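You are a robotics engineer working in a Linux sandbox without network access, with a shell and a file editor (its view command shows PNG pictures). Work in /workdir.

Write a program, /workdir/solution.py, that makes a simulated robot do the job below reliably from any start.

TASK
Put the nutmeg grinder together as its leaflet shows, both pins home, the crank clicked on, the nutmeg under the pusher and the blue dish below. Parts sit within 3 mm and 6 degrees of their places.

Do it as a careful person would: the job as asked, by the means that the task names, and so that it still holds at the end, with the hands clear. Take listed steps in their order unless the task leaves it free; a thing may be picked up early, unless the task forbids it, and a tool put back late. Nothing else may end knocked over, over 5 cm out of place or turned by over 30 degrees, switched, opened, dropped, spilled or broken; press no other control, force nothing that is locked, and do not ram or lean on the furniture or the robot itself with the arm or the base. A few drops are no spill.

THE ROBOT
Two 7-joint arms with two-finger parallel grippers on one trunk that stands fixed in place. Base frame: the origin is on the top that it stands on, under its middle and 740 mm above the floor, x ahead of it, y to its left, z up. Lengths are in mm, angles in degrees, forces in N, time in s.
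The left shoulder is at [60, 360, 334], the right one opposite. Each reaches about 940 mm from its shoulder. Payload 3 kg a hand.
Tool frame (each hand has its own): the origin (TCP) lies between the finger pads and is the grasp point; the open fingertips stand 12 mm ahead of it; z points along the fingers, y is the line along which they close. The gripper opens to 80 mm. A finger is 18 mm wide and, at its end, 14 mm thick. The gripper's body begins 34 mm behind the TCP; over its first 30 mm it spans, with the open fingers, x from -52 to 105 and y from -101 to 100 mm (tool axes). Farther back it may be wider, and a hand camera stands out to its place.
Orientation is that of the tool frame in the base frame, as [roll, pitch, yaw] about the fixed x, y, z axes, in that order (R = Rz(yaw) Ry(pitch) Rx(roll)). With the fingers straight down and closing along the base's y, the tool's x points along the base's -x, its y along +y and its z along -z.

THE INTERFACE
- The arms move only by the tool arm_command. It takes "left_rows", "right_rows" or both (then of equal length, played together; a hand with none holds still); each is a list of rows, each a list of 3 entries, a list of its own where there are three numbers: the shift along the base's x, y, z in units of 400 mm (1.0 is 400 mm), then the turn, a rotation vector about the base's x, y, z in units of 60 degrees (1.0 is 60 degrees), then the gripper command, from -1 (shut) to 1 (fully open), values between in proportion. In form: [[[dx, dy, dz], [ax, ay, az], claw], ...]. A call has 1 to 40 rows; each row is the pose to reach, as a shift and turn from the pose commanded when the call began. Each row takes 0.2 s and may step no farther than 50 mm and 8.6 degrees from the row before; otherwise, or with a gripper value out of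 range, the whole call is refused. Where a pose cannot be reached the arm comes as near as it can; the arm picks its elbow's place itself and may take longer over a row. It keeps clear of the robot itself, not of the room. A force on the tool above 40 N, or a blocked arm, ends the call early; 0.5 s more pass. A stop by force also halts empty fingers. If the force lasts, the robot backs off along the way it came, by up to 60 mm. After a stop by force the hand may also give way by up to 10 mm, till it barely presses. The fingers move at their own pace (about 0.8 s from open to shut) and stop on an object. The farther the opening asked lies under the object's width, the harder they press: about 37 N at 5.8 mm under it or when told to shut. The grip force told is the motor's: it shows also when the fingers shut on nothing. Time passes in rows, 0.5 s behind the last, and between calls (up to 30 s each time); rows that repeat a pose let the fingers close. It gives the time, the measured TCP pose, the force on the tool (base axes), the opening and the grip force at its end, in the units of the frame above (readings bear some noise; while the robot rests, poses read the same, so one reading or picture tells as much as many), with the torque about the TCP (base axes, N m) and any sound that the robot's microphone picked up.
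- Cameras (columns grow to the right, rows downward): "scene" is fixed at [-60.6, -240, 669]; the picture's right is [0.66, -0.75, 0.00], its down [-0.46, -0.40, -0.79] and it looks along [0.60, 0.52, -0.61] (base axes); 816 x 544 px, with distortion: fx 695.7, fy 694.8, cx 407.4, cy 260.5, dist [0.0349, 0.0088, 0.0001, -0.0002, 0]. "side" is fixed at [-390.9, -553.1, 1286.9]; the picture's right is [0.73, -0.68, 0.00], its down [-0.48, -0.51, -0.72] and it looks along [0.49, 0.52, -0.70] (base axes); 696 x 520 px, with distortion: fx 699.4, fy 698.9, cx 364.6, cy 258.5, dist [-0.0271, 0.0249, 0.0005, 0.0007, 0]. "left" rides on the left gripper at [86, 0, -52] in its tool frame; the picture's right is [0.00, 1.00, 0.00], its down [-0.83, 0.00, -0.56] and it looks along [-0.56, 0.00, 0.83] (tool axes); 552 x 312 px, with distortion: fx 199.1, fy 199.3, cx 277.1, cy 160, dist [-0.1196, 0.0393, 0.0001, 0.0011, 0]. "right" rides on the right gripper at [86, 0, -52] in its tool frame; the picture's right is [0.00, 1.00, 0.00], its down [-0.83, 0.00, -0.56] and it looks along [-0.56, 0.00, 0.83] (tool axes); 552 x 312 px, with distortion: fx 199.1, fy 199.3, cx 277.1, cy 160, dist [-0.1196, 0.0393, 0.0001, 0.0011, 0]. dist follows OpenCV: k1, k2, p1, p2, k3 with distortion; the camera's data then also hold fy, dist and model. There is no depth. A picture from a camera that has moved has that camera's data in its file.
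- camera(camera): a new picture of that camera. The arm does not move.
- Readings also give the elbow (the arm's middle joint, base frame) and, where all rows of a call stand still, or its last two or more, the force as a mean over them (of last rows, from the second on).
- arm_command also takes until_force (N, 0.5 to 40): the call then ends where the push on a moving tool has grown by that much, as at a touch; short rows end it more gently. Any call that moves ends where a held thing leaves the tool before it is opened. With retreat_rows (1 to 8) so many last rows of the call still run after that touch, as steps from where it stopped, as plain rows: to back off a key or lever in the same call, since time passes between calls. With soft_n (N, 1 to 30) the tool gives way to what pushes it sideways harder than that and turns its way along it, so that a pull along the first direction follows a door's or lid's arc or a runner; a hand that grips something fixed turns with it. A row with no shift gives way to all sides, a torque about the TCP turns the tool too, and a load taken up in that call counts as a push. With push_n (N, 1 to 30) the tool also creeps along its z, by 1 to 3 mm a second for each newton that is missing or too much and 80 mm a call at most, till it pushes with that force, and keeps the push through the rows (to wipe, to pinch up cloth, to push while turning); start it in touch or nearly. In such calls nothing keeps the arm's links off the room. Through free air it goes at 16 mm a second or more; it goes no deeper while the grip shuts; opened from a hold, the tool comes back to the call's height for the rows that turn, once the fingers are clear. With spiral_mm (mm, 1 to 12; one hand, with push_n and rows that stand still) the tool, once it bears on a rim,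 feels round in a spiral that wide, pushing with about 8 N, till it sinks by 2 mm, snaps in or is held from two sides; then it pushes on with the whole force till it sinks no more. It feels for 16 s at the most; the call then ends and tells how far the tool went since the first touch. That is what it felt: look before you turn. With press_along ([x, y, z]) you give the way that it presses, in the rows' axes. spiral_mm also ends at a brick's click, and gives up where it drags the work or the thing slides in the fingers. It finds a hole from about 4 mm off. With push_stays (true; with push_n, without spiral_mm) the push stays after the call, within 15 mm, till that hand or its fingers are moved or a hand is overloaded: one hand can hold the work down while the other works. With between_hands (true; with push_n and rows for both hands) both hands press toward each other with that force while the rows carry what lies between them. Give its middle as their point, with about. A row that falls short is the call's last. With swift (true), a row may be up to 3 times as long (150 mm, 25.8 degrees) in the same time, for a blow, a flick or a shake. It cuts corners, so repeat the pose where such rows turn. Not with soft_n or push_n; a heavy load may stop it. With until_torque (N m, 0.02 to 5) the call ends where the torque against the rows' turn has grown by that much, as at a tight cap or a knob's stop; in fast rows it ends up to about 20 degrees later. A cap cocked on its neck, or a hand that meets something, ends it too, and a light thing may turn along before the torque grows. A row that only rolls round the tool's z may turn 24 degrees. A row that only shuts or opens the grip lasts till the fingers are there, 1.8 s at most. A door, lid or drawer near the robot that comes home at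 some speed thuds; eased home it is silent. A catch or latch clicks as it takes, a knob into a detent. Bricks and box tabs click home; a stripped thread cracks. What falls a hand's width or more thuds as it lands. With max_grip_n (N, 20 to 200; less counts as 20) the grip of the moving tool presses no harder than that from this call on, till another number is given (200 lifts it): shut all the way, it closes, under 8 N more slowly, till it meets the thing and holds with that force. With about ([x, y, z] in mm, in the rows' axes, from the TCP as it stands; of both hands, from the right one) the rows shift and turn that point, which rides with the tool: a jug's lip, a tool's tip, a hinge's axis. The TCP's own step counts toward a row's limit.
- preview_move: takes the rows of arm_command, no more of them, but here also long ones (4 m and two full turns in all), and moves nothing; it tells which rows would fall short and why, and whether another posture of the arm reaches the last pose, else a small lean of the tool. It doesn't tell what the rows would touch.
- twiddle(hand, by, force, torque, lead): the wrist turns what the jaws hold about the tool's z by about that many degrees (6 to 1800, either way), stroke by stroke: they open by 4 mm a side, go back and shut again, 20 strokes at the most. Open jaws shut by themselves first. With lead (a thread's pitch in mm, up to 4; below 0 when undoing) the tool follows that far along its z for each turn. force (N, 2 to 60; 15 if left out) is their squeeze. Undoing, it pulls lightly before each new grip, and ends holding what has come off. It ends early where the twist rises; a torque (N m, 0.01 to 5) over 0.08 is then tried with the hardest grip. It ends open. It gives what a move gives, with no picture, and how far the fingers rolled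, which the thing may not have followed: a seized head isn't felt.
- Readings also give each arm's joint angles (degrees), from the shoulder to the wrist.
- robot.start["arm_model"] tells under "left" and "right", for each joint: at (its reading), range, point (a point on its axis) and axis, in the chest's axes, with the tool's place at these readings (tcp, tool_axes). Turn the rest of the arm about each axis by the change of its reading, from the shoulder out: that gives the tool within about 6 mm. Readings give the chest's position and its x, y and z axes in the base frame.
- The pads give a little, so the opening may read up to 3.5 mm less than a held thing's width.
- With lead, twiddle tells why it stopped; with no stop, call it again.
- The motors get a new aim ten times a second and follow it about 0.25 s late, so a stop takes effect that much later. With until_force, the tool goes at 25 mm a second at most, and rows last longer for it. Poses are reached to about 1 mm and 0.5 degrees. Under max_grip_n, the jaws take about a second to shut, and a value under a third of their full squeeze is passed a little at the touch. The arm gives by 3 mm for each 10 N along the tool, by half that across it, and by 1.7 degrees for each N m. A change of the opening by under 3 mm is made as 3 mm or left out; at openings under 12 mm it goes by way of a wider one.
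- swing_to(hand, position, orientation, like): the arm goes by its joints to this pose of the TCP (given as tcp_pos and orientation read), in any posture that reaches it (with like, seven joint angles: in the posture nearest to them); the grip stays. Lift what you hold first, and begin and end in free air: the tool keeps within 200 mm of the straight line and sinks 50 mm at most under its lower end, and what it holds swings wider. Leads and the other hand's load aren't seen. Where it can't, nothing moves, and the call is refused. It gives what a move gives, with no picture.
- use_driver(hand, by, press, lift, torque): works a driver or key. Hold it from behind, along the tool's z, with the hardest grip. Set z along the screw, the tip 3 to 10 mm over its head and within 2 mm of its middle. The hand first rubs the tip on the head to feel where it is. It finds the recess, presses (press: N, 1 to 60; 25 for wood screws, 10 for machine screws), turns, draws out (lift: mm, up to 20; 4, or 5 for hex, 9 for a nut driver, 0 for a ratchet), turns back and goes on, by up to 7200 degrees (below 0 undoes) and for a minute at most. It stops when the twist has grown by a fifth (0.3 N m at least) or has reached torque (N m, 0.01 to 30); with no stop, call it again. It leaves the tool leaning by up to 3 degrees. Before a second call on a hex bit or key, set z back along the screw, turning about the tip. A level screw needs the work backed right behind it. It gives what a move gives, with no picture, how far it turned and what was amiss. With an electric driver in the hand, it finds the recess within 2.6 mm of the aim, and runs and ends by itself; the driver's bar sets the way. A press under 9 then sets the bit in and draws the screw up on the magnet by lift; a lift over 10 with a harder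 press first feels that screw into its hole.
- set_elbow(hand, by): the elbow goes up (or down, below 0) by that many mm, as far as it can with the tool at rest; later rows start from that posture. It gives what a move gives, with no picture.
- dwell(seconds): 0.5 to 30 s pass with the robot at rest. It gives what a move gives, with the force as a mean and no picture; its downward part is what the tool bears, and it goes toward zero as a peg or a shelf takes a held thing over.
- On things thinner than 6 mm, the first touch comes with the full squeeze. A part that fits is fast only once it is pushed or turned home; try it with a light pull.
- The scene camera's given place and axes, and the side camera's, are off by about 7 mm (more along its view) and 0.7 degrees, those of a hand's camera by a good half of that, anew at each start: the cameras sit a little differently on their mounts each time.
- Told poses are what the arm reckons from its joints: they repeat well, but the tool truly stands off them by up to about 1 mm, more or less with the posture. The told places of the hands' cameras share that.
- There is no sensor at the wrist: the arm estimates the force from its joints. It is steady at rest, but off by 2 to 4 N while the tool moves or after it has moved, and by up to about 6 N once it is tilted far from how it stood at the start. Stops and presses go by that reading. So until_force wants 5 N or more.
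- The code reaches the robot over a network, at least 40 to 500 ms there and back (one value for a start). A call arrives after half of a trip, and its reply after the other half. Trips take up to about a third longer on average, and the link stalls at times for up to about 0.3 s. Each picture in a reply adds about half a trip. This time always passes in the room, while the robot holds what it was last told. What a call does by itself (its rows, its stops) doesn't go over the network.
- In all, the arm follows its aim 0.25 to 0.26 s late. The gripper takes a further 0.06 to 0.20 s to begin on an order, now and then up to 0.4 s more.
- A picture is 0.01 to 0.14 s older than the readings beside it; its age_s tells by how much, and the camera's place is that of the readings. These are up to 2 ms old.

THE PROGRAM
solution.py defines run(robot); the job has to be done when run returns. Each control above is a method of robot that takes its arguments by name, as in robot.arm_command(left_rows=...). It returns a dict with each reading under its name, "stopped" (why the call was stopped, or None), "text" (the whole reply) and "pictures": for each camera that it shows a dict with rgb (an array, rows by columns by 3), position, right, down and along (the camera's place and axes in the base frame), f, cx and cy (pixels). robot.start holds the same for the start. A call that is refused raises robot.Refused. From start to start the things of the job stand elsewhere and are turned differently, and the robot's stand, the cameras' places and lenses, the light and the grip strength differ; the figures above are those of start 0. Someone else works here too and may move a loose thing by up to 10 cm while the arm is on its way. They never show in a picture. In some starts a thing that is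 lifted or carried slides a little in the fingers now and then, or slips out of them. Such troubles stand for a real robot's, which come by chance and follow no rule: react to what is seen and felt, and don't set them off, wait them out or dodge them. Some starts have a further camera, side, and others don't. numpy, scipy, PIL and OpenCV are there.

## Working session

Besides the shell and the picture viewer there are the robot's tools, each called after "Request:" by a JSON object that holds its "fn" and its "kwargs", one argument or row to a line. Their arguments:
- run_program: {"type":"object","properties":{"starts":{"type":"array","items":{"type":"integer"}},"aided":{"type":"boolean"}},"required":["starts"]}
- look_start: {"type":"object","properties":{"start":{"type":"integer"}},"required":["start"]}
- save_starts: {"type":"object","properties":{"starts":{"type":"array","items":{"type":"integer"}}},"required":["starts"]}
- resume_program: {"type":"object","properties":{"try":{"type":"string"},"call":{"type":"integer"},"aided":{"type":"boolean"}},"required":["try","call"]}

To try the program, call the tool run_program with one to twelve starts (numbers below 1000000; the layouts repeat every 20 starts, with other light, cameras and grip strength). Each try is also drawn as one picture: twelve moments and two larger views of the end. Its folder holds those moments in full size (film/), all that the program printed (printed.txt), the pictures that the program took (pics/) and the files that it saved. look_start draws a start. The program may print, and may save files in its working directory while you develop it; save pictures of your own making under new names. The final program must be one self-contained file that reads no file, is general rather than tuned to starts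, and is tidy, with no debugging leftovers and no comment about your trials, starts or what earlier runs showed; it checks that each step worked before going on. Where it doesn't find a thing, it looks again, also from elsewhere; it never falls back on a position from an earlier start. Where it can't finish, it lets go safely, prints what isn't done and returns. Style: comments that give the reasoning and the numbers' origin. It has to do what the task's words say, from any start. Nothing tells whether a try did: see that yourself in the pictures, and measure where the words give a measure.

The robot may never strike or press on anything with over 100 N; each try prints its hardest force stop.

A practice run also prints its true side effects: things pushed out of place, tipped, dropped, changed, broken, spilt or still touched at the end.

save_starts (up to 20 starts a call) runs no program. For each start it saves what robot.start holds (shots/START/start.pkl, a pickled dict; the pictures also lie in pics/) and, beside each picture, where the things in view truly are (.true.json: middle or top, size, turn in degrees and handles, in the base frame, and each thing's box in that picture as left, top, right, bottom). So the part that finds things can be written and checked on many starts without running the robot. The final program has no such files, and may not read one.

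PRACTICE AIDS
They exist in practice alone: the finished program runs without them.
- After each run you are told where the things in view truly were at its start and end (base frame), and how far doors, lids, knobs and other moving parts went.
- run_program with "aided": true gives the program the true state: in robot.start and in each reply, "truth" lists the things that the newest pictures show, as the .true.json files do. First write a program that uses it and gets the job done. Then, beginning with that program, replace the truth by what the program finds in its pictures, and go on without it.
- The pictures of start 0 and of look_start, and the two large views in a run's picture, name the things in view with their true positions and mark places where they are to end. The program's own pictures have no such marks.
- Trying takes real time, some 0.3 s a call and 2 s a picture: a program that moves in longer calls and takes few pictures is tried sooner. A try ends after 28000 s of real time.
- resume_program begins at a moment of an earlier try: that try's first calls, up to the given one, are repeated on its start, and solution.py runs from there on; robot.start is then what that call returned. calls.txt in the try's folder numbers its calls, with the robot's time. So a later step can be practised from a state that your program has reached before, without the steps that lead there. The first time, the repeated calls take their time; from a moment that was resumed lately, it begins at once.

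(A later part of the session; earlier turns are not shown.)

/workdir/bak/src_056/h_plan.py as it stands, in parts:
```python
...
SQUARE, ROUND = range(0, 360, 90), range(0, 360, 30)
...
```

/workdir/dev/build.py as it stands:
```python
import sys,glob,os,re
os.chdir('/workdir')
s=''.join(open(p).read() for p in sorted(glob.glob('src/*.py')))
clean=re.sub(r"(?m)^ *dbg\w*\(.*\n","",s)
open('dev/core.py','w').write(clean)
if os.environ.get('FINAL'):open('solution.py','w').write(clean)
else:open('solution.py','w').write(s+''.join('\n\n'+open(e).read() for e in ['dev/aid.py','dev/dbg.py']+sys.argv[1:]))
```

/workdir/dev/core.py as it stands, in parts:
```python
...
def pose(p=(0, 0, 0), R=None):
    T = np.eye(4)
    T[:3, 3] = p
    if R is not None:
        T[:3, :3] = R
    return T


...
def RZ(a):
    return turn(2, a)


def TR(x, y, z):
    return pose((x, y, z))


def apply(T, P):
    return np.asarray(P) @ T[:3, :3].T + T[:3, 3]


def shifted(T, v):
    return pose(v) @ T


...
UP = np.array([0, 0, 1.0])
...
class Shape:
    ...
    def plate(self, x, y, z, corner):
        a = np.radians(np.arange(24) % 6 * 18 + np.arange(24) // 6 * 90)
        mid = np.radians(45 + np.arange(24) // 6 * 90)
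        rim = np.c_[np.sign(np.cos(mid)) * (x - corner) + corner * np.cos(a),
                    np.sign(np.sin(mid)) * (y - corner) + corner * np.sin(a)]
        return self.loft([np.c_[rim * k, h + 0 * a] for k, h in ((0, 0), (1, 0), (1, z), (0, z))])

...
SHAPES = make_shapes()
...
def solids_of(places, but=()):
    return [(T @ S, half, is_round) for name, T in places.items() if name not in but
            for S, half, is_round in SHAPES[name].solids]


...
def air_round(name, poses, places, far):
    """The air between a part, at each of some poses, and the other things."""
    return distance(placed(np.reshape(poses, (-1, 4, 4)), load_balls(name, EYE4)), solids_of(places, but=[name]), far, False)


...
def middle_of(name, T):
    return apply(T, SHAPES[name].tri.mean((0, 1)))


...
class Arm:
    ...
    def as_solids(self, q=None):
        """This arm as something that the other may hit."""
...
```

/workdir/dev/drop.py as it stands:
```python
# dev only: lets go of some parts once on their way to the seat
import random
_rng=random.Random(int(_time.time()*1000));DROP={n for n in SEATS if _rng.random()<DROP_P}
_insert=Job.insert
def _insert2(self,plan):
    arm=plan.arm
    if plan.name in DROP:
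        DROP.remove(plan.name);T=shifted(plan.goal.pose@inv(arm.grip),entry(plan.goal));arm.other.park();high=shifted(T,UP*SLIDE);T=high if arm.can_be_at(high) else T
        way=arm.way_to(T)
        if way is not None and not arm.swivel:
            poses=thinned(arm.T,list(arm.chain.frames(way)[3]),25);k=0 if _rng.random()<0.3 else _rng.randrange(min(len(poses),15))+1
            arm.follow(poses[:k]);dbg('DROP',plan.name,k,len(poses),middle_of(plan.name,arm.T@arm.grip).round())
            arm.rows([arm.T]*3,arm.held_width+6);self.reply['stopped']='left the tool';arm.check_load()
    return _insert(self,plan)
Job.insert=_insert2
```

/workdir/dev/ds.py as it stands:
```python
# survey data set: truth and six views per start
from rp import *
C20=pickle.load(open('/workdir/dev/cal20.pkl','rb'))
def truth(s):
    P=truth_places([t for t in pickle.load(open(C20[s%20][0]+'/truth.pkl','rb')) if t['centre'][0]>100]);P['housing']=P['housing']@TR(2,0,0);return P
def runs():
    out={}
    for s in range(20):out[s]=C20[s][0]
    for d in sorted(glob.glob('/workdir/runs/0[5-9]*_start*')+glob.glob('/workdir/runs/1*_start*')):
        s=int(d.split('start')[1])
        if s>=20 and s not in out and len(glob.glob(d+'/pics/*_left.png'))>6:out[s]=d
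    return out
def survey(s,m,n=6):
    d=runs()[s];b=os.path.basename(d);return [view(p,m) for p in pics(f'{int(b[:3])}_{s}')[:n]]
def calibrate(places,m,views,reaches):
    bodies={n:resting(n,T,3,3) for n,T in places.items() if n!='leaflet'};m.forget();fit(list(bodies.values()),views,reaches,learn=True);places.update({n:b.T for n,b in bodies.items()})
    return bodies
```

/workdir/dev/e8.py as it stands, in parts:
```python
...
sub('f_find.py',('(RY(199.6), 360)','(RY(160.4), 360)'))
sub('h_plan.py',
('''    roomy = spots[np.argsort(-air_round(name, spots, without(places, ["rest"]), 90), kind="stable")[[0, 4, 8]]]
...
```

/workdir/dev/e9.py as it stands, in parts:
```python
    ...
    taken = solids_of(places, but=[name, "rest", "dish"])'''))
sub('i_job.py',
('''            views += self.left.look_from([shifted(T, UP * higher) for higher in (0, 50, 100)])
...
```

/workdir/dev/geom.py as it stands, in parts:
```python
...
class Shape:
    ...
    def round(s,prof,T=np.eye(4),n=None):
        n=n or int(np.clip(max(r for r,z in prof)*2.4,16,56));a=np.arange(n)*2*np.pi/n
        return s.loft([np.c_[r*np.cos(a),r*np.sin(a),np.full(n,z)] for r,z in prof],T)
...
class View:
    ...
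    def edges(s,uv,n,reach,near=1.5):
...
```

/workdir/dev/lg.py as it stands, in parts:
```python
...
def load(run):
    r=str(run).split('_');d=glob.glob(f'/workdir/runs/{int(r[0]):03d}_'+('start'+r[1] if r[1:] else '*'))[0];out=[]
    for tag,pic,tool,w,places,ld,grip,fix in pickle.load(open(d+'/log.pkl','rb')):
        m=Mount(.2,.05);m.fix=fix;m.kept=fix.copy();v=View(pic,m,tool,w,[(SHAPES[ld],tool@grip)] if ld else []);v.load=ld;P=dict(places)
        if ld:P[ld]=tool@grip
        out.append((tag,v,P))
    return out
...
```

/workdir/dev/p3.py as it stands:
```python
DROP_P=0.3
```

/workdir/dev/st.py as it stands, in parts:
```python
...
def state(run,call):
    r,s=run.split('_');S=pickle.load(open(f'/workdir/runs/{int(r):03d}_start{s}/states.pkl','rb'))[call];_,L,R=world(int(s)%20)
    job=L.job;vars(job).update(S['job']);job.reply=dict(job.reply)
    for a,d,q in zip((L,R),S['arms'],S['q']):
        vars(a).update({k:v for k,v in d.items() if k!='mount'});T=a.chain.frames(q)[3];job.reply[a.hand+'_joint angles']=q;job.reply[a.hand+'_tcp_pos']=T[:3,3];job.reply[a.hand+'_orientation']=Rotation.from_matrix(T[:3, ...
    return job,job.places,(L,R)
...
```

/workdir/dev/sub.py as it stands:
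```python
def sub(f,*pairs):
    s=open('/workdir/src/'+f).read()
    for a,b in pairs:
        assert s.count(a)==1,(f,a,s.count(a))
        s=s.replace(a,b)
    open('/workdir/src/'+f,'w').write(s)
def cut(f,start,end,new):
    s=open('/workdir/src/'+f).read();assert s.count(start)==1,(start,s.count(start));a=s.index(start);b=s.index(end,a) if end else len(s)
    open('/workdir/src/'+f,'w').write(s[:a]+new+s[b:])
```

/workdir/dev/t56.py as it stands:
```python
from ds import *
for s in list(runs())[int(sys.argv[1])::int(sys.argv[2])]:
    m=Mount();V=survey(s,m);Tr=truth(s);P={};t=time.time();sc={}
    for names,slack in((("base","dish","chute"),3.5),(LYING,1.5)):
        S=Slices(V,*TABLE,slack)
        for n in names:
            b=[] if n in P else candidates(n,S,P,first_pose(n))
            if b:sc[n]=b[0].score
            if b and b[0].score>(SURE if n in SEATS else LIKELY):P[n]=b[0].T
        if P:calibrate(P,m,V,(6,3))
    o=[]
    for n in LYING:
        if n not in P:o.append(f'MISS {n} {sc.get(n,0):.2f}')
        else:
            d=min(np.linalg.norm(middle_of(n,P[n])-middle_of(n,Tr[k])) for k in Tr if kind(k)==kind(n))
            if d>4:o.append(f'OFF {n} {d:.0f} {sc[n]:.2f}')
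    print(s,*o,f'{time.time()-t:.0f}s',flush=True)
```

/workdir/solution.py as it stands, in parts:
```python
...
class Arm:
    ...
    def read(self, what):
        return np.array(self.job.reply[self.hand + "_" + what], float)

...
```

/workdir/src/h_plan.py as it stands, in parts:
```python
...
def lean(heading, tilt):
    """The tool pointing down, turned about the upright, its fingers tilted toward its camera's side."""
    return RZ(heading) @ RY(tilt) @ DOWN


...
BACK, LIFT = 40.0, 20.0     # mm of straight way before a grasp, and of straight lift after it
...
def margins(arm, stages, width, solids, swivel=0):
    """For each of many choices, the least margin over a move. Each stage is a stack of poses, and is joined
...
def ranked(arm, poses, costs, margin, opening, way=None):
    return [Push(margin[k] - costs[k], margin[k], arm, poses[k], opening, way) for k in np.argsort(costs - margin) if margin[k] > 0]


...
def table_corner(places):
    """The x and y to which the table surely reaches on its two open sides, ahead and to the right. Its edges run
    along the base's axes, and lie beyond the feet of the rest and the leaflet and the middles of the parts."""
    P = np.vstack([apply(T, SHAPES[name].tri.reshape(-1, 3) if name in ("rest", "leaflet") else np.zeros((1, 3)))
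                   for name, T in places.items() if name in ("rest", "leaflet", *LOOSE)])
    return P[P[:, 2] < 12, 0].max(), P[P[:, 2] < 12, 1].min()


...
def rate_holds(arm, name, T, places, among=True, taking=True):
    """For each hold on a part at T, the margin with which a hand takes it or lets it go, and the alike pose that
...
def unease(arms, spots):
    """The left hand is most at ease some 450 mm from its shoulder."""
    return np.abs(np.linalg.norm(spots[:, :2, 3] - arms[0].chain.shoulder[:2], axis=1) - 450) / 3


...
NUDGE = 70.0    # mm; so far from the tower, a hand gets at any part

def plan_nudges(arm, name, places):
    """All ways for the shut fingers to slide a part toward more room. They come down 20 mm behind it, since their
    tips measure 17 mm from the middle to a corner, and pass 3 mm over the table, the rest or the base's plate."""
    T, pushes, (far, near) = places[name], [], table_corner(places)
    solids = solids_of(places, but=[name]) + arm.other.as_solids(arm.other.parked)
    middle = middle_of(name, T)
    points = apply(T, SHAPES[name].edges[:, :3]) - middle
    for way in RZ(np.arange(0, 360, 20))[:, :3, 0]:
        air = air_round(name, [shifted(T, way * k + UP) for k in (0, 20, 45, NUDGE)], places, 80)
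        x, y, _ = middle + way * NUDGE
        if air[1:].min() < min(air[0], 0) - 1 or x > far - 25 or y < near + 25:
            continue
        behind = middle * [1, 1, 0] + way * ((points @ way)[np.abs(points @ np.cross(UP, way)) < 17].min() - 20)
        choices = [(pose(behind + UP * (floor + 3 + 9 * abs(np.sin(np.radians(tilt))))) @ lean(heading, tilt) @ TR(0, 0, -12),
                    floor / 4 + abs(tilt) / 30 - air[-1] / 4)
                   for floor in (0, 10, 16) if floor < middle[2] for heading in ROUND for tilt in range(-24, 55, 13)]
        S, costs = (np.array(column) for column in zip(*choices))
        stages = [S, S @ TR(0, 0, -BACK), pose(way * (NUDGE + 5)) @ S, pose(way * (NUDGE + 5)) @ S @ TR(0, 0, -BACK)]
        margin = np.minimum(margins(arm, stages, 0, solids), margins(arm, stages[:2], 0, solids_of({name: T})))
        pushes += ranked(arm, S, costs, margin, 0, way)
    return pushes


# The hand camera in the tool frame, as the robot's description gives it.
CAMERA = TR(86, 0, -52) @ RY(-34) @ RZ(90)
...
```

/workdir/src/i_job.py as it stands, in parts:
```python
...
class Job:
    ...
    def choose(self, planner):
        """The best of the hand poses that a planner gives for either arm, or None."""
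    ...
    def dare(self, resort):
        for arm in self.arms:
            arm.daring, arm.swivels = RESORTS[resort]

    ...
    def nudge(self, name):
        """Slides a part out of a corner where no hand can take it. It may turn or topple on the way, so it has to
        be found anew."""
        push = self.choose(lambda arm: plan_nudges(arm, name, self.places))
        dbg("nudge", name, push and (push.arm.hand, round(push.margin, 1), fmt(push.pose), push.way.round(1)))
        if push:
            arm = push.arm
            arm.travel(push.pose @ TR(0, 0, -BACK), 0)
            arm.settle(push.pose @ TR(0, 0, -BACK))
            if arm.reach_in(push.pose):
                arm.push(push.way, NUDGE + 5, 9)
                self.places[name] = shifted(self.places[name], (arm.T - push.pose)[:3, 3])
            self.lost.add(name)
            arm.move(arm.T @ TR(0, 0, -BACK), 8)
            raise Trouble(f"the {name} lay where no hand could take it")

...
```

```bash
cd /workdir/dev; export OMP_NUM_THREADS=1 OPENBLAS_NUM_THREADS=1; cat > /tmp/ed.py <<'EOF'
from sub import *
cut('h_plan.py','def plan_nudges(arm, name, places):','# The hand camera in the tool frame','''def ways_out(arms, name, places):
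    """The directions in which a part is free to slide, each with what it gains: room, and above all a hold."""
    T, (far, near) = places[name], table_corner(places)
    for way in RZ(np.arange(0, 360, 20))[:, :3, 0]:
        air = air_round(name, [shifted(T, way * k + UP) for k in (0, 20, 45, NUDGE)], places, 80)
        x, y, _ = middle_of(name, T) + way * NUDGE
        if air[1:].min() > min(air[0], 0) - 1 and x < far - 25 and y > near + 25:
            margin = max(rate_holds(arm, name, shifted(T, way * NUDGE), places)[0].max() for arm in arms)
            yield way, air[-1] / 8 + (20 + 2 * margin if margin > 0 else -unease(arms, shifted(T, way * NUDGE)[None])[0] / 2)


def plan_nudges(arm, name, places, ways):
    """How the shut fingers can slide a part in one of these directions. They come down 20 mm behind it, since their
    tips measure 17 mm from the middle to a corner, and pass 3 mm over the table, the rest or the base's plate."""
    T, pushes = places[name], []
    solids = solids_of(places, but=[name]) + arm.other.as_solids(arm.other.parked)
    middle = middle_of(name, T)
    points = apply(T, SHAPES[name].edges[:, :3]) - middle
    for way, gain in ways:
        behind = middle * [1, 1, 0] + way * ((points @ way)[np.abs(points @ np.cross(UP, way)) < 17].min() - 20)
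        choices = [(pose(behind + UP * (floor + 3 + 9 * abs(np.sin(np.radians(tilt))))) @ lean(heading, tilt) @ TR(0, 0, -12),
                    floor / 4 + abs(tilt) / 30 - gain)
                   for floor in (0, 10, 16) if floor < middle[2] for heading in ROUND for tilt in range(-24, 68, 13)]
        S, costs = (np.array(column) for column in zip(*choices))
        stages = [S, S @ TR(0, 0, -BACK), pose(way * (NUDGE + 5)) @ S, pose(way * (NUDGE + 5)) @ S @ TR(0, 0, -BACK)]
        margin = np.minimum(margins(arm, stages, 0, solids), margins(arm, stages[:2], 0, solids_of({name: T})))
        pushes += ranked(arm, S, costs, margin, 0, way)
    return pushes


''')
sub('i_job.py',('''        push = self.choose(lambda arm: plan_nudges(arm, name, self.places))
''','''        ways = list(ways_out(self.arms, name, self.places))
        push = self.choose(lambda arm: plan_nudges(arm, name, self.places, ways))
'''))
EOF
cp /tmp/ed.py ed_tmp.py; python3 ed_tmp.py; rm ed_tmp.py; cd ..; python3 dev/build.py; cd dev; cat sub.py; cat > t62.py <<'EOF'
from st import *
job,P,A=state(sys.argv[1],int(sys.argv[2]));name=sys.argv[3];print({n:middle_of(n,T)[:2].round().tolist() for n,T in P.items()},job.built)
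dare(A,2);t=time.time();W=list(ways_out(A,name,P));print(time.time()-t,[(round(np.degrees(np.arctan2(w[1],w[0]))),round(g,1)) for w,g in W])
for r in range(2):
    dare(A,r);t=time.time();N=sorted([p for a in A for p in plan_nudges(a,name,P,W)],key=lambda p:-p.worth);print('nudges',r,len(N),time.time()-t,sorted({round(np.degrees(np.arctan2(p.way[1],p.way[0]))) for p in N}),[(p.arm.hand,p.way.round(1),round(p.margin,1)) for p in N[:2]])
EOF
python3 - <<'EOF'
import pickle
from why import *
S=pickle.load(open('/workdir/runs/058_start1/states.pkl','rb'));print(list(S))
EOF
python3 t62.py 58_1 242 housing
```

```text
def sub(f,*pairs):
    s=open('/workdir/src/'+f).read()
    for a,b in pairs:
        assert s.count(a)==1,(f,a,s.count(a))
        s=s.replace(a,b)
    open('/workdir/src/'+f,'w').write(s)
def cut(f,start,end,new):
    s=open('/workdir/src/'+f).read();assert s.count(start)==1,(start,s.count(start));a=s.index(start);b=s.index(end,a) if end else len(s)
    open('/workdir/src/'+f,'w').write(s[:a]+new+s[b:])
[1, 2, 3, 4, 5, 6, 7, 8, 9, 10, 11, 12, 13, 14, 15, 16, 17, 18, 19, 20, 21, 22, 23, 24, 25, 26, 27, 28, 29, 30, 31, 32, 33, 34, 35, 36, 37, 38, 39, 40, 41, 42, 43, 44, 45, 46, 47, 48, 49, 50, 51, 52, 53, 54, 55, 56, 57, 58, 59, 60, 61, 62, 63, 64, 65, 66, 67, 68, 69, 70, 71, 72, 73, 74, 75, 76, 77, 78, 79, 80, 81, 82, 83, 84, 85, 86, 87, 88, 89, 90, 91, 92, 93, 94, 95, 96, 97, 98, 99, 100, 101, 102, 103, 104, 105, 106, 107, 108, 109, 110, 111, 112, 113, 114, 115, 116, 117, 118, 119, 120, 121, 122, 123, 124, 125, 126, 127, 128, 129, 130, 131, 132, 133, 134, 135, 136, 137, 138, 139, 140, 141, 142, 143, 144, 145, 146, 147, 148, 149, 150, 151, 152, 153, 154, 155, 156, 157, 158, 159, 160, 161, 162, 163, 164, 165, 166, 167, 168, 169, 170, 171, 172, 173, 174, 175, 176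, 177, 178, 179, 180, 181, 182, 183, 184, 185, 186, 187, 188, 189, 190, 191, 192, 193, 194, 195, 196, 197, 198, 199, 200, 201, 202, 203, 204, 205, 206, 207, 208, 209, 210, 211, 212, 213, 214, 215, 216, 217, 218, 219, 220, 221, 222, 223, 224, 225, 226, 227, 228, 229, 230, 231, 232, 233, 234, 235, 236, 237, 238, 239, 240, 241, 242, 243, 244, 245, 246, 247, 248, 249, 250, 251, 252, 253, 254, 255, 256, 257, 258, 259, 260, 261, 262, 263, 264, 265, 266, 267, 268, 269, 270, 271, 272, 273, 274, 275, 276, 277, 278, 279, 280, 281, 282, 283, 284, 285, 286, 287, 288, 289, 290, 291, 292, 293, 294, 295, 296, 297, 298, 299, 300, 301, 302, 303, 304, 305, 306, 307, 308, 309, 310, 311, 312, 313, 314, 315, 316, 317, 318, 319, 320, 321, 322, 323, 324, 325, 326, 327, 328, 329, 330, 331, 332, 333, 334, 335, 336, 337, 338, 339, 340, 341, 342, 343, 344, 345, 346, 347, 348, 349, 350, 351, 352, 353, 354, 355, 356, 357, 358, 359, 360, 361, 362, 363, 364, 365, 366, 367, 368, 369, 370, 371, 372, 373, 374, 375, 376, 377, 378, 379, 380, 381, 382, 383, 384, 385, 386, 387, 388, 389, 390, 391, 392, 393, 394, 395, 396, 397, 398, 399, 400, 401, 402, 403, 404, 405, 406, 407, 408, 409, 410, 411, 412, 413, 414, 415, 416, 417, 418, 419, 420, 421, 422, 423, 424, 425, 426, 427, 428]
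{'base': [427.0, 439.0], 'dish': [641.0, 419.0], 'chute': [584.0, 497.0], 'leaflet': [396.0, 627.0], 'crank': [271.0, 301.0], 'housing': [207.0, 512.0], 'pin1': [400.0, 441.0], 'pin2': [419.0, 278.0], 'drum': [556.0, 282.0], 'column': [399.0, 440.0], 'pusher': [563.0, 384.0], 'nutmeg': [338.0, 228.0], 'rest': [484.0, 282.0]} ['base', 'column', 'pin1']
2.8050360679626465 [(0, np.float64(-22.6)), (180, np.float64(-39.6)), (-160, np.float64(-39.5)), (-140, np.float64(33.0)), (-120, np.float64(37.9)), (-100, np.float64(39.5)), (-80, np.float64(38.4)), (-60, np.float64(32.9)), (-40, np.float64(32.8)), (-20, np.float64(-22.0))]
nudges 0 0 0.6587989330291748 [] []
nudges 1 0 0.7120954990386963 [] []
```

```bash
cd /workdir/dev; export OMP_NUM_THREADS=1 OPENBLAS_NUM_THREADS=1; python3 - <<'EOF'
import pickle
from why import *
S=pickle.load(open('/workdir/runs/058_start1/states.pkl','rb'))
for k in range(226,244):print(k,middle_of('housing',S[k]['job']['places']['housing']).round(),S[k]['job']['lost'])
EOF
python3 t62.py 58_1 234 housing
```

```text
226 [282. 512.  28.] {'housing'}
227 [282. 512.  28.] {'housing'}
228 [282. 512.  28.] {'housing'}
229 [282. 512.  28.] {'housing'}
230 [282. 512.  28.] {'housing'}
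231 [282. 512.  28.] {'housing'}
232 [282. 512.  28.] {'housing'}
233 [282. 512.  28.] set()
234 [282. 512.  28.] set()
235 [282. 512.  28.] set()
236 [282. 512.  28.] set()
237 [282. 512.  28.] set()
238 [282. 512.  28.] set()
239 [282. 512.  28.] set()
240 [282. 512.  28.] set()
241 [282. 512.  28.] set()
242 [207. 512.  28.] {'housing'}
243 [207. 512.  28.] {'housing'}
{'base': [427.0, 439.0], 'dish': [641.0, 419.0], 'chute': [584.0, 497.0], 'leaflet': [396.0, 627.0], 'crank': [271.0, 301.0], 'housing': [282.0, 512.0], 'pin1': [400.0, 441.0], 'pin2': [419.0, 278.0], 'drum': [556.0, 282.0], 'column': [399.0, 440.0], 'pusher': [563.0, 384.0], 'nutmeg': [338.0, 228.0], 'rest': [484.0, 282.0]} ['base', 'column', 'pin1']
1.924928903579712 [(180, np.float64(-31.4)), (-160, np.float64(24.5)), (-140, np.float64(36.6)), (-120, np.float64(33.8)), (-100, np.float64(31.6)), (-80, np.float64(32.7))]
nudges 0 1 0.43730854988098145 [180] [('left', array([-1.,  0.,  0.]), np.float64(1.0))]
nudges 1 1 0.4436957836151123 [180] [('left', array([-1.,  0.,  0.]), np.float64(2.8))]
```

```bash
cd /workdir; export OMP_NUM_THREADS=1 OPENBLAS_NUM_THREADS=1; printf 'DROP_P=0.25\nTRIES=6\n' > dev/p3.py; cd dev; time python3 t56.py 0 2 2>&1 | tail -5 | cut -c1-200; cd ..; python3 dev/build.py dev/p3.py dev/drop.py; python3 -c "import ast;ast.parse(open('solution.py').read())"; grep -n "^TRIES" solution.py
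```

```text
30 11s
32 10s
34 MISS column 0.43 11s
36 11s
39 10s
1734:TRIES = 12
2517:TRIES=6
real	3m52.164s
user	3m49.059s
sys	0m0.644s
```

```bash
cd /workdir; export OMP_NUM_THREADS=1 OPENBLAS_NUM_THREADS=1; cat dev/t56.py
```

```text
from ds import *
for s in list(runs())[int(sys.argv[1])::int(sys.argv[2])]:
    m=Mount();V=survey(s,m);Tr=truth(s);P={};t=time.time();sc={}
    for names,slack in((("base","dish","chute"),3.5),(LYING,1.5)):
        S=Slices(V,*TABLE,slack)
        for n in names:
            b=[] if n in P else candidates(n,S,P,first_pose(n))
            if b:sc[n]=b[0].score
            if b and b[0].score>(SURE if n in SEATS else LIKELY):P[n]=b[0].T
        if P:calibrate(P,m,V,(6,3))
    o=[]
    for n in LYING:
        if n not in P:o.append(f'MISS {n} {sc.get(n,0):.2f}')
        else:
            d=min(np.linalg.norm(middle_of(n,P[n])-middle_of(n,Tr[k])) for k in Tr if kind(k)==kind(n))
            if d>4:o.append(f'OFF {n} {d:.0f} {sc[n]:.2f}')
    print(s,*o,f'{time.time()-t:.0f}s',flush=True)
```

Request:
{"fn": "run_program", "kwargs": {
  "starts": [112,113,114,115,116,117,118,119,120,121,122,123],
  "aided": true
}}

```text
start 112: the program ran to its end; ended at 1244 s after 834 calls; force stops 0; side effects: none; picture: runs/059_start112/film.png
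truly, at the start (base frame, mm): iron grinder base middle [445.0, 381.0, 20.0], turned -1.0 degrees; square column middle [573.0, 344.0, 40.0], turned 108.0 degrees; lock pin middle [418.0, 217.0, 19.0], turned 0.0 degrees; grinder housing middle [217.0, 467.0, 47.0], turned 111.0 degrees; lock pin middle [468.0, 217.0, 19.0], turned 0.0 degrees; grating drum middle [543.0, 232.0, 39.0], turned -160.0 degrees; feed chute middle [591.0, 408.0, 21.0], turned 160.0 degrees; round nutmeg middle [579.0, 147.0, 11.0], turned 105.0 degrees; wooden pusher middle [680.0, 349.0, 30.0], turned 17.0 degrees; blue catch dish middle [673.0, 196.0, 12.0], turned 54.0 degrees; red grinder crank middle [267.0, 264.0, 14.0], turned -125.0 degrees; grinder leaflet middle [410.0, 627.0, 133.0], turned -1.0 degrees; drum rest middle [483.0, 232.0, 11.0], turned 0.0 degrees
truly, at the end (base frame, mm): iron grinder base middle [445.0, 381.0, 20.0], turned -1.0 degrees; square column middle [411.0, 382.0, 56.0], turned -1.0 degrees; lock pin middle [411.0, 372.0, 29.0], turned -2.0 degrees; grinder housing middle [409.0, 383.0, 119.0], turned -1.0 degrees; lock pin middle [411.0, 374.0, 83.0], turned -1.0 degrees; grating drum middle [409.0, 383.0, 124.0], turned -91.0 degrees; feed chute middle [412.0, 383.0, 175.0], turned -91.0 degrees; round nutmeg middle [413.0, 381.0, 157.0], turned 104.0 degrees; wooden pusher middle [412.0, 384.0, 198.0], turned -1.0 degrees; blue catch dish middle [477.0, 380.0, 23.0], turned -37.0 degrees; red grinder crank middle [357.0, 384.0, 96.0], turned 67.0 degrees
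column: the column slipped out of the fingers
pin1: the pin1 slipped out of the fingers
drum: the drum slipped out of the fingers
crank: the crank slipped out of the fingers
crank: the crank lay where no hand could take it

start 113: the program ran to its end; ended at 1147 s after 678 calls; force stops 0; side effects: none; picture: runs/059_start113/film.png
truly, at the start (base frame, mm): iron grinder base middle [368.0, 352.0, 20.0], turned -175.0 degrees; square column middle [213.0, 293.0, 40.0], turned -115.0 degrees; lock pin middle [455.0, 176.0, 19.0], turned 0.0 degrees; grinder housing middle [220.0, 414.0, 47.0], turned -70.0 degrees; lock pin middle [505.0, 176.0, 19.0], turned 0.0 degrees; grating drum middle [579.0, 191.0, 39.0], turned -159.0 degrees; feed chute middle [515.0, 426.0, 21.0], turned -99.0 degrees; round nutmeg middle [295.0, 242.0, 11.0], turned -39.0 degrees; wooden pusher middle [575.0, 328.0, 30.0], turned 77.0 degrees; blue catch dish middle [629.0, 414.0, 12.0], turned 113.0 degrees; red grinder crank middle [226.0, 173.0, 14.0], turned -96.0 degrees; grinder leaflet middle [441.0, 576.0, 133.0], turned 2.0 degrees; drum rest middle [519.0, 191.0, 11.0], turned 0.0 degrees
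truly, at the end (base frame, mm): iron grinder base middle [388.0, 354.0, 20.0], turned 1.0 degrees; square column middle [354.0, 353.0, 56.0], turned -179.0 degrees; lock pin middle [354.0, 343.0, 29.0], turned 2.0 degrees; grinder housing middle [352.0, 353.0, 119.0], turned 2.0 degrees; lock pin middle [354.0, 344.0, 83.0], turned 2.0 degrees; grating drum middle [351.0, 353.0, 124.0], turned 93.0 degrees; feed chute middle [354.0, 353.0, 175.0], turned -177.0 degrees; round nutmeg middle [354.0, 357.0, 157.0], turned -35.0 degrees; wooden pusher middle [353.0, 352.0, 197.0], turned 3.0 degrees; blue catch dish middle [421.0, 356.0, 23.0], turned 145.0 degrees; red grinder crank middle [300.0, 351.0, 96.0], turned -76.0 degrees

start 114: the program ran to its end; ended at 1407 s after 902 calls; force stops 0; side effects: none; picture: runs/059_start114/film.png
truly, at the start (base frame, mm): iron grinder base middle [474.0, 355.0, 20.0], turned -151.0 degrees; square column middle [274.0, 372.0, 40.0], turned 135.0 degrees; lock pin middle [392.0, 155.0, 19.0], turned 5.0 degrees; grinder housing middle [253.0, 284.0, 47.0], turned 18.0 degrees; lock pin middle [442.0, 159.0, 19.0], turned 5.0 degrees; grating drum middle [515.0, 179.0, 39.0], turned -155.0 degrees; feed chute middle [662.0, 282.0, 21.0], turned 63.0 degrees; round nutmeg middle [306.0, 436.0, 11.0], turned -65.0 degrees; wooden pusher middle [645.0, 421.0, 30.0], turned 22.0 degrees; blue catch dish middle [665.0, 135.0, 12.0], turned -90.0 degrees; red grinder crank middle [214.0, 155.0, 14.0], turned -65.0 degrees; grinder leaflet middle [457.0, 581.0, 133.0], turned -1.0 degrees; drum rest middle [456.0, 175.0, 11.0], turned 5.0 degrees
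truly, at the end (base frame, mm): iron grinder base middle [473.0, 374.0, 20.0], turned -1.0 degrees; square column middle [439.0, 374.0, 56.0], turned -1.0 degrees; lock pin middle [440.0, 365.0, 29.0], turned -172.0 degrees; grinder housing middle [438.0, 374.0, 119.0], turned 0.0 degrees; lock pin middle [440.0, 365.0, 83.0], turned 0.0 degrees; grating drum middle [438.0, 374.0, 124.0], turned 90.0 degrees; feed chute middle [440.0, 374.0, 175.0], turned 0.0 degrees; round nutmeg middle [441.0, 370.0, 157.0], turned -64.0 degrees; wooden pusher middle [440.0, 374.0, 198.0], turned 0.0 degrees; blue catch dish middle [507.0, 374.0, 23.0], turned -135.0 degrees; red grinder crank middle [386.0, 375.0, 97.0], turned -66.0 degrees
column: the column slipped out of the fingers
housing: the housing slipped out of the fingers
solution.py:1866: UserWarning: Gimbal lock detected. Setting third angle to zero since it is not possible to uniquely determine all angles.
  if self.locate(name, sorted(bodies, key=lambda body: -body.score), known, aside):
pin2: the pin2 slipped out of the fingers
crank: the crank slipped out of the fingers
nutmeg: the nutmeg slipped out of the fingers
dish: the dish slipped out of the fingers

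start 115: the program ran to its end; ended at 1097 s after 571 calls; force stops 0; side effects: none; picture: runs/059_start115/film.png
truly, at the start (base frame, mm): iron grinder base middle [445.0, 350.0, 20.0], turned 2.0 degrees; square column middle [283.0, 420.0, 40.0], turned 34.0 degrees; lock pin middle [383.0, 159.0, 19.0], turned -2.0 degrees; grinder housing middle [216.0, 315.0, 47.0], turned -163.0 degrees; lock pin middle [433.0, 157.0, 19.0], turned -2.0 degrees; grating drum middle [508.0, 170.0, 39.0], turned -161.0 degrees; feed chute middle [300.0, 278.0, 21.0], turned -89.0 degrees; round nutmeg middle [423.0, 262.0, 11.0], turned 125.0 degrees; wooden pusher middle [572.0, 287.0, 30.0], turned 68.0 degrees; blue catch dish middle [609.0, 390.0, 12.0], turned 75.0 degrees; red grinder crank middle [229.0, 221.0, 14.0], turned -97.0 degrees; grinder leaflet middle [440.0, 583.0, 133.0], turned 0.0 degrees; drum rest middle [449.0, 171.0, 11.0], turned -2.0 degrees
truly, at the end (base frame, mm): iron grinder base middle [406.0, 351.0, 20.0], turned 0.0 degrees; square column middle [372.0, 351.0, 56.0], turned 0.0 degrees; lock pin middle [371.0, 342.0, 83.0], turned -1.0 degrees; grinder housing middle [370.0, 351.0, 119.0], turned 0.0 degrees; lock pin middle [372.0, 341.0, 29.0], turned 179.0 degrees; grating drum middle [369.0, 351.0, 124.0], turned -28.0 degrees; feed chute middle [299.0, 278.0, 21.0], turned -88.0 degrees; round nutmeg middle [423.0, 262.0, 11.0], turned 125.0 degrees; wooden pusher middle [572.0, 287.0, 30.0], turned 68.0 degrees; blue catch dish middle [609.0, 390.0, 12.0], turned 75.0 degrees; red grinder crank middle [263.0, 367.0, 14.0], turned -117.0 degrees
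pin1: the pin1 slipped out of the fingers
crank: the crank slipped out of the fingers
crank: the hands have no room for it
crank: the hands have no room for it
crank: the hands have no room for it
crank: the hands have no room for it
crank: the hands have no room for it
Not finished: crank failed 6 times. Still to be put in: crank, chute, nutmeg, pusher, dish.

start 116: the program ran to its end; ended at 2087 s after 1139 calls; force stops 0; side effects: none; picture: runs/059_start116/film.png
truly, at the start (base frame, mm): iron grinder base middle [393.0, 338.0, 20.0], turned 158.0 degrees; square column middle [198.0, 105.0, 40.0], turned 153.0 degrees; lock pin middle [362.0, 136.0, 19.0], turned 1.0 degrees; grinder housing middle [232.0, 323.0, 47.0], turned -10.0 degrees; lock pin middle [412.0, 136.0, 19.0], turned 1.0 degrees; grating drum middle [487.0, 152.0, 39.0], turned -159.0 degrees; feed chute middle [626.0, 443.0, 21.0], turned -45.0 degrees; round nutmeg middle [208.0, 186.0, 11.0], turned -93.0 degrees; wooden pusher middle [653.0, 284.0, 30.0], turned -4.0 degrees; blue catch dish middle [551.0, 316.0, 12.0], turned -14.0 degrees; red grinder crank middle [259.0, 175.0, 14.0], turned -90.0 degrees; grinder leaflet middle [400.0, 584.0, 133.0], turned 0.0 degrees; drum rest middle [427.0, 151.0, 11.0], turned 1.0 degrees
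truly, at the end (base frame, mm): iron grinder base middle [393.0, 338.0, 20.0], turned 0.0 degrees; square column middle [359.0, 338.0, 56.0], turned 180.0 degrees; lock pin middle [359.0, 328.0, 83.0], turned -1.0 degrees; grinder housing middle [358.0, 337.0, 119.0], turned 0.0 degrees; lock pin middle [359.0, 327.0, 29.0], turned -1.0 degrees; grating drum middle [358.0, 337.0, 124.0], turned 90.0 degrees; feed chute middle [359.0, 338.0, 175.0], turned -1.0 degrees; round nutmeg middle [360.0, 341.0, 157.0], turned -94.0 degrees; wooden pusher middle [360.0, 337.0, 197.0], turned -91.0 degrees; blue catch dish middle [426.0, 337.0, 23.0], turned -105.0 degrees; red grinder crank middle [306.0, 338.0, 96.0], turned -78.0 degrees
column: the column slipped out of the fingers
housing: the housing slipped out of the fingers
pin2: the pin2 has slid in the fingers
pin2: the pin2 does not go in
drum: the drum has slid in the fingers
chute: the chute slipped out of the fingers
pin1: no hand has room to push the pin1 home
pin1: no hand has room to push the pin1 home
pin1: no hand has room to push the pin1 home
pin1: no hand has room to push the pin1 home
pin1: no hand has room to push the pin1 home
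pin1: no hand has room to push the pin1 home
Not finished: pin1 failed 6 times. Still to be put in: nothing.

start 117: the program ran to its end; ended at 1143 s after 694 calls; force stops 5, the hardest at 52 N; side effects: none; picture: runs/059_start117/film.png
truly, at the start (base frame, mm): iron grinder base middle [435.0, 277.0, 20.0], turned -177.0 degrees; square column middle [181.0, 174.0, 40.0], turned -84.0 degrees; lock pin middle [432.0, 116.0, 19.0], turned 0.0 degrees; grinder housing middle [261.0, 324.0, 47.0], turned 165.0 degrees; lock pin middle [482.0, 116.0, 19.0], turned 0.0 degrees; grating drum middle [557.0, 131.0, 39.0], turned -160.0 degrees; feed chute middle [583.0, 226.0, 21.0], turned 178.0 degrees; round nutmeg middle [586.0, 299.0, 11.0], turned 39.0 degrees; wooden pusher middle [634.0, 359.0, 30.0], turned 47.0 degrees; blue catch dish middle [710.0, 179.0, 12.0], turned 138.0 degrees; red grinder crank middle [250.0, 177.0, 14.0], turned -80.0 degrees; grinder leaflet middle [379.0, 529.0, 133.0], turned 1.0 degrees; drum rest middle [497.0, 131.0, 11.0], turned 0.0 degrees
truly, at the end (base frame, mm): iron grinder base middle [413.0, 293.0, 20.0], turned 15.0 degrees; square column middle [380.0, 285.0, 56.0], turned -166.0 degrees; lock pin middle [383.0, 276.0, 29.0], turned 15.0 degrees; grinder housing middle [378.0, 285.0, 119.0], turned 12.0 degrees; lock pin middle [382.0, 275.0, 83.0], turned 11.0 degrees; grating drum middle [378.0, 284.0, 124.0], turned 101.0 degrees; feed chute middle [605.0, 237.0, 21.0], turned -148.0 degrees; round nutmeg middle [586.0, 299.0, 11.0], turned 39.0 degrees; wooden pusher middle [634.0, 359.0, 30.0], turned 47.0 degrees; blue catch dish middle [710.0, 179.0, 12.0], turned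 138.0 degrees; red grinder crank middle [256.0, 250.0, 14.0], turned -110.0 degrees
pin1: the pin1 slipped out of the fingers
pin1: the pin1 lay where no hand could take it
drum: the drum slipped out of the fingers
crank: the crank slipped out of the fingers
crank: the right arm did not get where it was sent (out of reach)
crank: the left arm did not get where it was sent (stopped in row 8 (left hand): the force on the tool passed its limit at 44 N (the readings are from after the stop); the commanded pose is now the measured one)
crank: the left arm did not get where it was sent (stopped in row 4 (left hand): the force on the tool passed its limit at 52 N (the readings are from after the stop); the commanded pose is now the measured one)
crank: the left arm did not get where it was sent (stopped in row 3 (left hand): the force on the tool passed its limit at 43 N (the readings are from after the stop); the commanded pose is now the measured one)
crank: the left arm did not get where it was sent (stopped in row 3 (left hand): the force on the tool passed its limit at 44 N (the readings are from after the stop); the commanded pose is now the measured one)
Not finished: crank failed 6 times. Still to be put in: crank, chute, nutmeg, pusher, dish.

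start 118: the program ran to its end; ended at 1514 s after 892 calls; force stops 0; side effects: none; picture: runs/059_start118/film.png
truly, at the start (base frame, mm): iron grinder base middle [346.0, 347.0, 20.0], turned 81.0 degrees; square column middle [215.0, 260.0, 40.0], turned 153.0 degrees; lock pin middle [407.0, 148.0, 19.0], turned -2.0 degrees; grinder housing middle [159.0, 521.0, 47.0], turned -39.0 degrees; lock pin middle [457.0, 146.0, 19.0], turned -2.0 degrees; grating drum middle [532.0, 158.0, 39.0], turned -162.0 degrees; feed chute middle [517.0, 374.0, 21.0], turned 159.0 degrees; round nutmeg middle [540.0, 319.0, 11.0], turned -42.0 degrees; wooden pusher middle [458.0, 330.0, 30.0], turned -71.0 degrees; blue catch dish middle [619.0, 404.0, 12.0], turned 125.0 degrees; red grinder crank middle [301.0, 149.0, 14.0], turned -84.0 degrees; grinder leaflet middle [438.0, 581.0, 133.0], turned 0.0 degrees; drum rest middle [472.0, 160.0, 11.0], turned -2.0 degrees
truly, at the end (base frame, mm): iron grinder base middle [354.0, 330.0, 20.0], turned 0.0 degrees; square column middle [320.0, 329.0, 56.0], turned -180.0 degrees; lock pin middle [320.0, 320.0, 83.0], turned -1.0 degrees; grinder housing middle [318.0, 329.0, 119.0], turned 0.0 degrees; lock pin middle [320.0, 321.0, 29.0], turned -1.0 degrees; grating drum middle [317.0, 329.0, 124.0], turned 90.0 degrees; feed chute middle [320.0, 329.0, 175.0], turned 91.0 degrees; round nutmeg middle [324.0, 332.0, 157.0], turned -14.0 degrees; wooden pusher middle [319.0, 328.0, 197.0], turned -179.0 degrees; blue catch dish middle [385.0, 330.0, 23.0], turned 156.0 degrees; red grinder crank middle [266.0, 330.0, 96.0], turned -79.0 degrees
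looking: the base has moved between the pictures
chute: the chute slipped out of the fingers

start 119: the program ran to its end; ended at 2199 s after 753 calls; force stops 0; side effects: grater housing on the floor; picture: runs/059_start119/film.png
truly, at the start (base frame, mm): iron grinder base middle [466.0, 372.0, 20.0], turned 171.0 degrees; square column middle [197.0, 212.0, 40.0], turned -105.0 degrees; lock pin middle [367.0, 199.0, 19.0], turned 2.0 degrees; grinder housing middle [193.0, 450.0, 47.0], turned -167.0 degrees; lock pin middle [417.0, 200.0, 19.0], turned 2.0 degrees; grating drum middle [491.0, 217.0, 39.0], turned -158.0 degrees; feed chute middle [626.0, 477.0, 21.0], turned 170.0 degrees; round nutmeg middle [675.0, 282.0, 11.0], turned -93.0 degrees; wooden pusher middle [601.0, 298.0, 30.0], turned 59.0 degrees; blue catch dish middle [624.0, 389.0, 12.0], turned 85.0 degrees; red grinder crank middle [261.0, 226.0, 14.0], turned -92.0 degrees; grinder leaflet middle [455.0, 611.0, 133.0], turned 0.0 degrees; drum rest middle [431.0, 215.0, 11.0], turned 2.0 degrees
truly, at the end (base frame, mm): iron grinder base middle [446.0, 394.0, 20.0], turned 0.0 degrees; square column middle [412.0, 394.0, 56.0], turned -180.0 degrees; lock pin middle [412.0, 385.0, 29.0], turned 0.0 degrees; grinder housing middle [1041.0, 196.0, -713.0], turned 22.0 degrees; lock pin middle [417.0, 200.0, 19.0], turned 2.0 degrees; grating drum middle [491.0, 217.0, 39.0], turned 170.0 degrees; feed chute middle [626.0, 477.0, 21.0], turned 170.0 degrees; round nutmeg middle [675.0, 282.0, 11.0], turned -93.0 degrees; wooden pusher middle [601.0, 298.0, 30.0], turned 59.0 degrees; blue catch dish middle [624.0, 389.0, 12.0], turned 85.0 degrees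; red grinder crank middle [261.0, 226.0, 14.0], turned -92.0 degrees
pin1: the pin1 slipped out of the fingers
housing: the housing has slid in the fingers
housing: the housing slipped out of the fingers
housing: not found: housing
housing: not found: housing
housing: not found: housing
housing: not found: housing
Not finished: housing failed 6 times. Still to be put in: housing, pin2, drum, crank, chute, nutmeg, pusher, dish.

start 120: the program ran to its end; ended at 2007 s after 899 calls; force stops 0; side effects: none; picture: runs/059_start120/film.png
truly, at the start (base frame, mm): iron grinder base middle [438.0, 352.0, 20.0], turned 0.0 degrees; square column middle [305.0, 348.0, 40.0], turned 3.0 degrees; lock pin middle [385.0, 147.0, 19.0], turned 11.0 degrees; grinder housing middle [184.0, 179.0, 47.0], turned -108.0 degrees; lock pin middle [434.0, 157.0, 19.0], turned 11.0 degrees; grating drum middle [505.0, 185.0, 39.0], turned -149.0 degrees; feed chute middle [656.0, 302.0, 21.0], turned 90.0 degrees; round nutmeg middle [228.0, 291.0, 11.0], turned 177.0 degrees; wooden pusher middle [355.0, 443.0, 30.0], turned 177.0 degrees; blue catch dish middle [568.0, 309.0, 12.0], turned -136.0 degrees; red grinder crank middle [265.0, 178.0, 14.0], turned -90.0 degrees; drum rest middle [446.0, 174.0, 11.0], turned 11.0 degrees; grinder leaflet middle [452.0, 581.0, 133.0], turned 0.0 degrees
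truly, at the end (base frame, mm): iron grinder base middle [438.0, 352.0, 20.0], turned 0.0 degrees; square column middle [404.0, 352.0, 56.0], turned 0.0 degrees; lock pin middle [404.0, 343.0, 29.0], turned 1.0 degrees; grinder housing middle [402.0, 353.0, 119.0], turned 0.0 degrees; lock pin middle [404.0, 344.0, 83.0], turned 0.0 degrees; grating drum middle [433.0, 352.0, 123.0], turned 0.0 degrees; feed chute middle [656.0, 302.0, 21.0], turned 90.0 degrees; round nutmeg middle [228.0, 291.0, 11.0], turned 177.0 degrees; wooden pusher middle [355.0, 443.0, 30.0], turned 177.0 degrees; blue catch dish middle [568.0, 309.0, 12.0], turned -136.0 degrees; red grinder crank middle [265.0, 178.0, 14.0], turned -90.0 degrees
housing: the housing has slid in the fingers
drum: the drum is not seen on the grinder
drum: not found: drum
drum: not found: drum
drum: not found: drum
drum: not found: drum
drum: not found: drum
Not finished: drum failed 6 times. Still to be put in: drum, crank, chute, nutmeg, pusher, dish.

start 121: the program ran to its end; ended at 1438 s after 929 calls; force stops 0; side effects: none; picture: runs/059_start121/film.png
truly, at the start (base frame, mm): iron grinder base middle [433.0, 438.0, 20.0], turned -90.0 degrees; square column middle [195.0, 451.0, 40.0], turned -121.0 degrees; lock pin middle [418.0, 267.0, 19.0], turned 0.0 degrees; grinder housing middle [280.0, 418.0, 47.0], turned -80.0 degrees; lock pin middle [468.0, 267.0, 19.0], turned 0.0 degrees; grating drum middle [543.0, 282.0, 39.0], turned -160.0 degrees; feed chute middle [583.0, 497.0, 21.0], turned 6.0 degrees; round nutmeg middle [337.0, 228.0, 11.0], turned -141.0 degrees; wooden pusher middle [563.0, 383.0, 30.0], turned 100.0 degrees; blue catch dish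 middle [640.0, 418.0, 12.0], turned -56.0 degrees; red grinder crank middle [272.0, 296.0, 14.0], turned -89.0 degrees; grinder leaflet middle [396.0, 647.0, 133.0], turned -2.0 degrees; drum rest middle [483.0, 282.0, 11.0], turned 0.0 degrees
truly, at the end (base frame, mm): iron grinder base middle [431.0, 438.0, 20.0], turned -1.0 degrees; square column middle [397.0, 439.0, 56.0], turned 178.0 degrees; lock pin middle [397.0, 429.0, 29.0], turned -1.0 degrees; grinder housing middle [396.0, 438.0, 119.0], turned -2.0 degrees; lock pin middle [397.0, 429.0, 83.0], turned -2.0 degrees; grating drum middle [396.0, 438.0, 124.0], turned 87.0 degrees; feed chute middle [398.0, 438.0, 175.0], turned -93.0 degrees; round nutmeg middle [398.0, 434.0, 157.0], turned 97.0 degrees; wooden pusher middle [399.0, 439.0, 197.0], turned 87.0 degrees; blue catch dish middle [464.0, 437.0, 23.0], turned -177.0 degrees; red grinder crank middle [344.0, 441.0, 96.0], turned -12.0 degrees
column: the column slipped out of the fingers
pin1: the pin1 slipped out of the fingers
pin2: the pin2 slipped out of the fingers
chute: the fingers did not get the chute

start 122: the program ran to its end; ended at 1370 s after 771 calls; force stops 0; side effects: none; picture: runs/059_start122/film.png
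truly, at the start (base frame, mm): iron grinder base middle [365.0, 346.0, 20.0], turned 139.0 degrees; square column middle [198.0, 375.0, 40.0], turned -179.0 degrees; lock pin middle [412.0, 158.0, 19.0], turned 2.0 degrees; grinder housing middle [173.0, 231.0, 47.0], turned -96.0 degrees; lock pin middle [462.0, 159.0, 19.0], turned 2.0 degrees; grating drum middle [537.0, 176.0, 39.0], turned -158.0 degrees; feed chute middle [638.0, 117.0, 21.0], turned -89.0 degrees; round nutmeg middle [170.0, 134.0, 11.0], turned 114.0 degrees; wooden pusher middle [689.0, 405.0, 30.0], turned -67.0 degrees; blue catch dish middle [618.0, 364.0, 12.0], turned -168.0 degrees; red grinder crank middle [263.0, 152.0, 14.0], turned -89.0 degrees; grinder leaflet middle [451.0, 561.0, 133.0], turned 0.0 degrees; drum rest middle [477.0, 174.0, 11.0], turned 2.0 degrees
truly, at the end (base frame, mm): iron grinder base middle [383.0, 326.0, 20.0], turned 0.0 degrees; square column middle [350.0, 326.0, 56.0], turned 180.0 degrees; lock pin middle [349.0, 317.0, 83.0], turned -1.0 degrees; grinder housing middle [347.0, 326.0, 119.0], turned 0.0 degrees; lock pin middle [349.0, 316.0, 29.0], turned -1.0 degrees; grating drum middle [346.0, 326.0, 124.0], turned 6.0 degrees; feed chute middle [638.0, 117.0, 21.0], turned -89.0 degrees; round nutmeg middle [170.0, 134.0, 11.0], turned 114.0 degrees; wooden pusher middle [689.0, 405.0, 30.0], turned -67.0 degrees; blue catch dish middle [618.0, 364.0, 12.0], turned -168.0 degrees; red grinder crank middle [295.0, 179.0, 14.0], turned 99.0 degrees
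pin1: the pin1 does not go in
crank: the crank slipped out of the fingers
crank: the crank has slid in the fingers
crank: the left arm finds no clear way
crank: the left arm finds no clear way
crank: the right arm finds no clear way
crank: the right arm finds no clear way
Not finished: crank failed 6 times. Still to be put in: crank, chute, nutmeg, pusher, dish.

start 123: the program ran to its end; ended at 1429 s after 1003 calls; force stops 0; side effects: none; picture: runs/059_start123/film.png
truly, at the start (base frame, mm): iron grinder base middle [380.0, 453.0, 20.0], turned 88.0 degrees; square column middle [250.0, 443.0, 40.0], turned 125.0 degrees; lock pin middle [398.0, 257.0, 19.0], turned 3.0 degrees; grinder housing middle [174.0, 522.0, 47.0], turned -99.0 degrees; lock pin middle [447.0, 259.0, 19.0], turned 3.0 degrees; grating drum middle [522.0, 277.0, 39.0], turned -157.0 degrees; feed chute middle [666.0, 389.0, 21.0], turned 123.0 degrees; round nutmeg middle [635.0, 249.0, 11.0], turned 8.0 degrees; wooden pusher middle [617.0, 483.0, 30.0], turned -121.0 degrees; blue catch dish middle [513.0, 400.0, 12.0], turned -55.0 degrees; red grinder crank middle [265.0, 322.0, 14.0], turned -111.0 degrees; grinder leaflet middle [473.0, 670.0, 133.0], turned 4.0 degrees; drum rest middle [462.0, 274.0, 11.0], turned 3.0 degrees
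truly, at the end (base frame, mm): iron grinder base middle [398.0, 495.0, 20.0], turned 3.0 degrees; square column middle [364.0, 493.0, 56.0], turned 3.0 degrees; lock pin middle [365.0, 483.0, 29.0], turned -177.0 degrees; grinder housing middle [362.0, 493.0, 119.0], turned 4.0 degrees; lock pin middle [364.0, 484.0, 83.0], turned 3.0 degrees; grating drum middle [361.0, 493.0, 124.0], turned 94.0 degrees; feed chute middle [364.0, 493.0, 175.0], turned -86.0 degrees; round nutmeg middle [368.0, 493.0, 157.0], turned 80.0 degrees; wooden pusher middle [363.0, 493.0, 198.0], turned -86.0 degrees; blue catch dish middle [430.0, 496.0, 23.0], turned -137.0 degrees; red grinder crank middle [310.0, 490.0, 96.0], turned -77.0 degrees
column: the column slipped out of the fingers
pin1: the pin1 slipped out of the fingers
drum: the fingers did not get the drum
crank: the crank slipped out of the fingers
chute: the chute slipped out of the fingers
nutmeg: the nutmeg slipped out of the fingers
dish: the dish slipped out of the fingers
```

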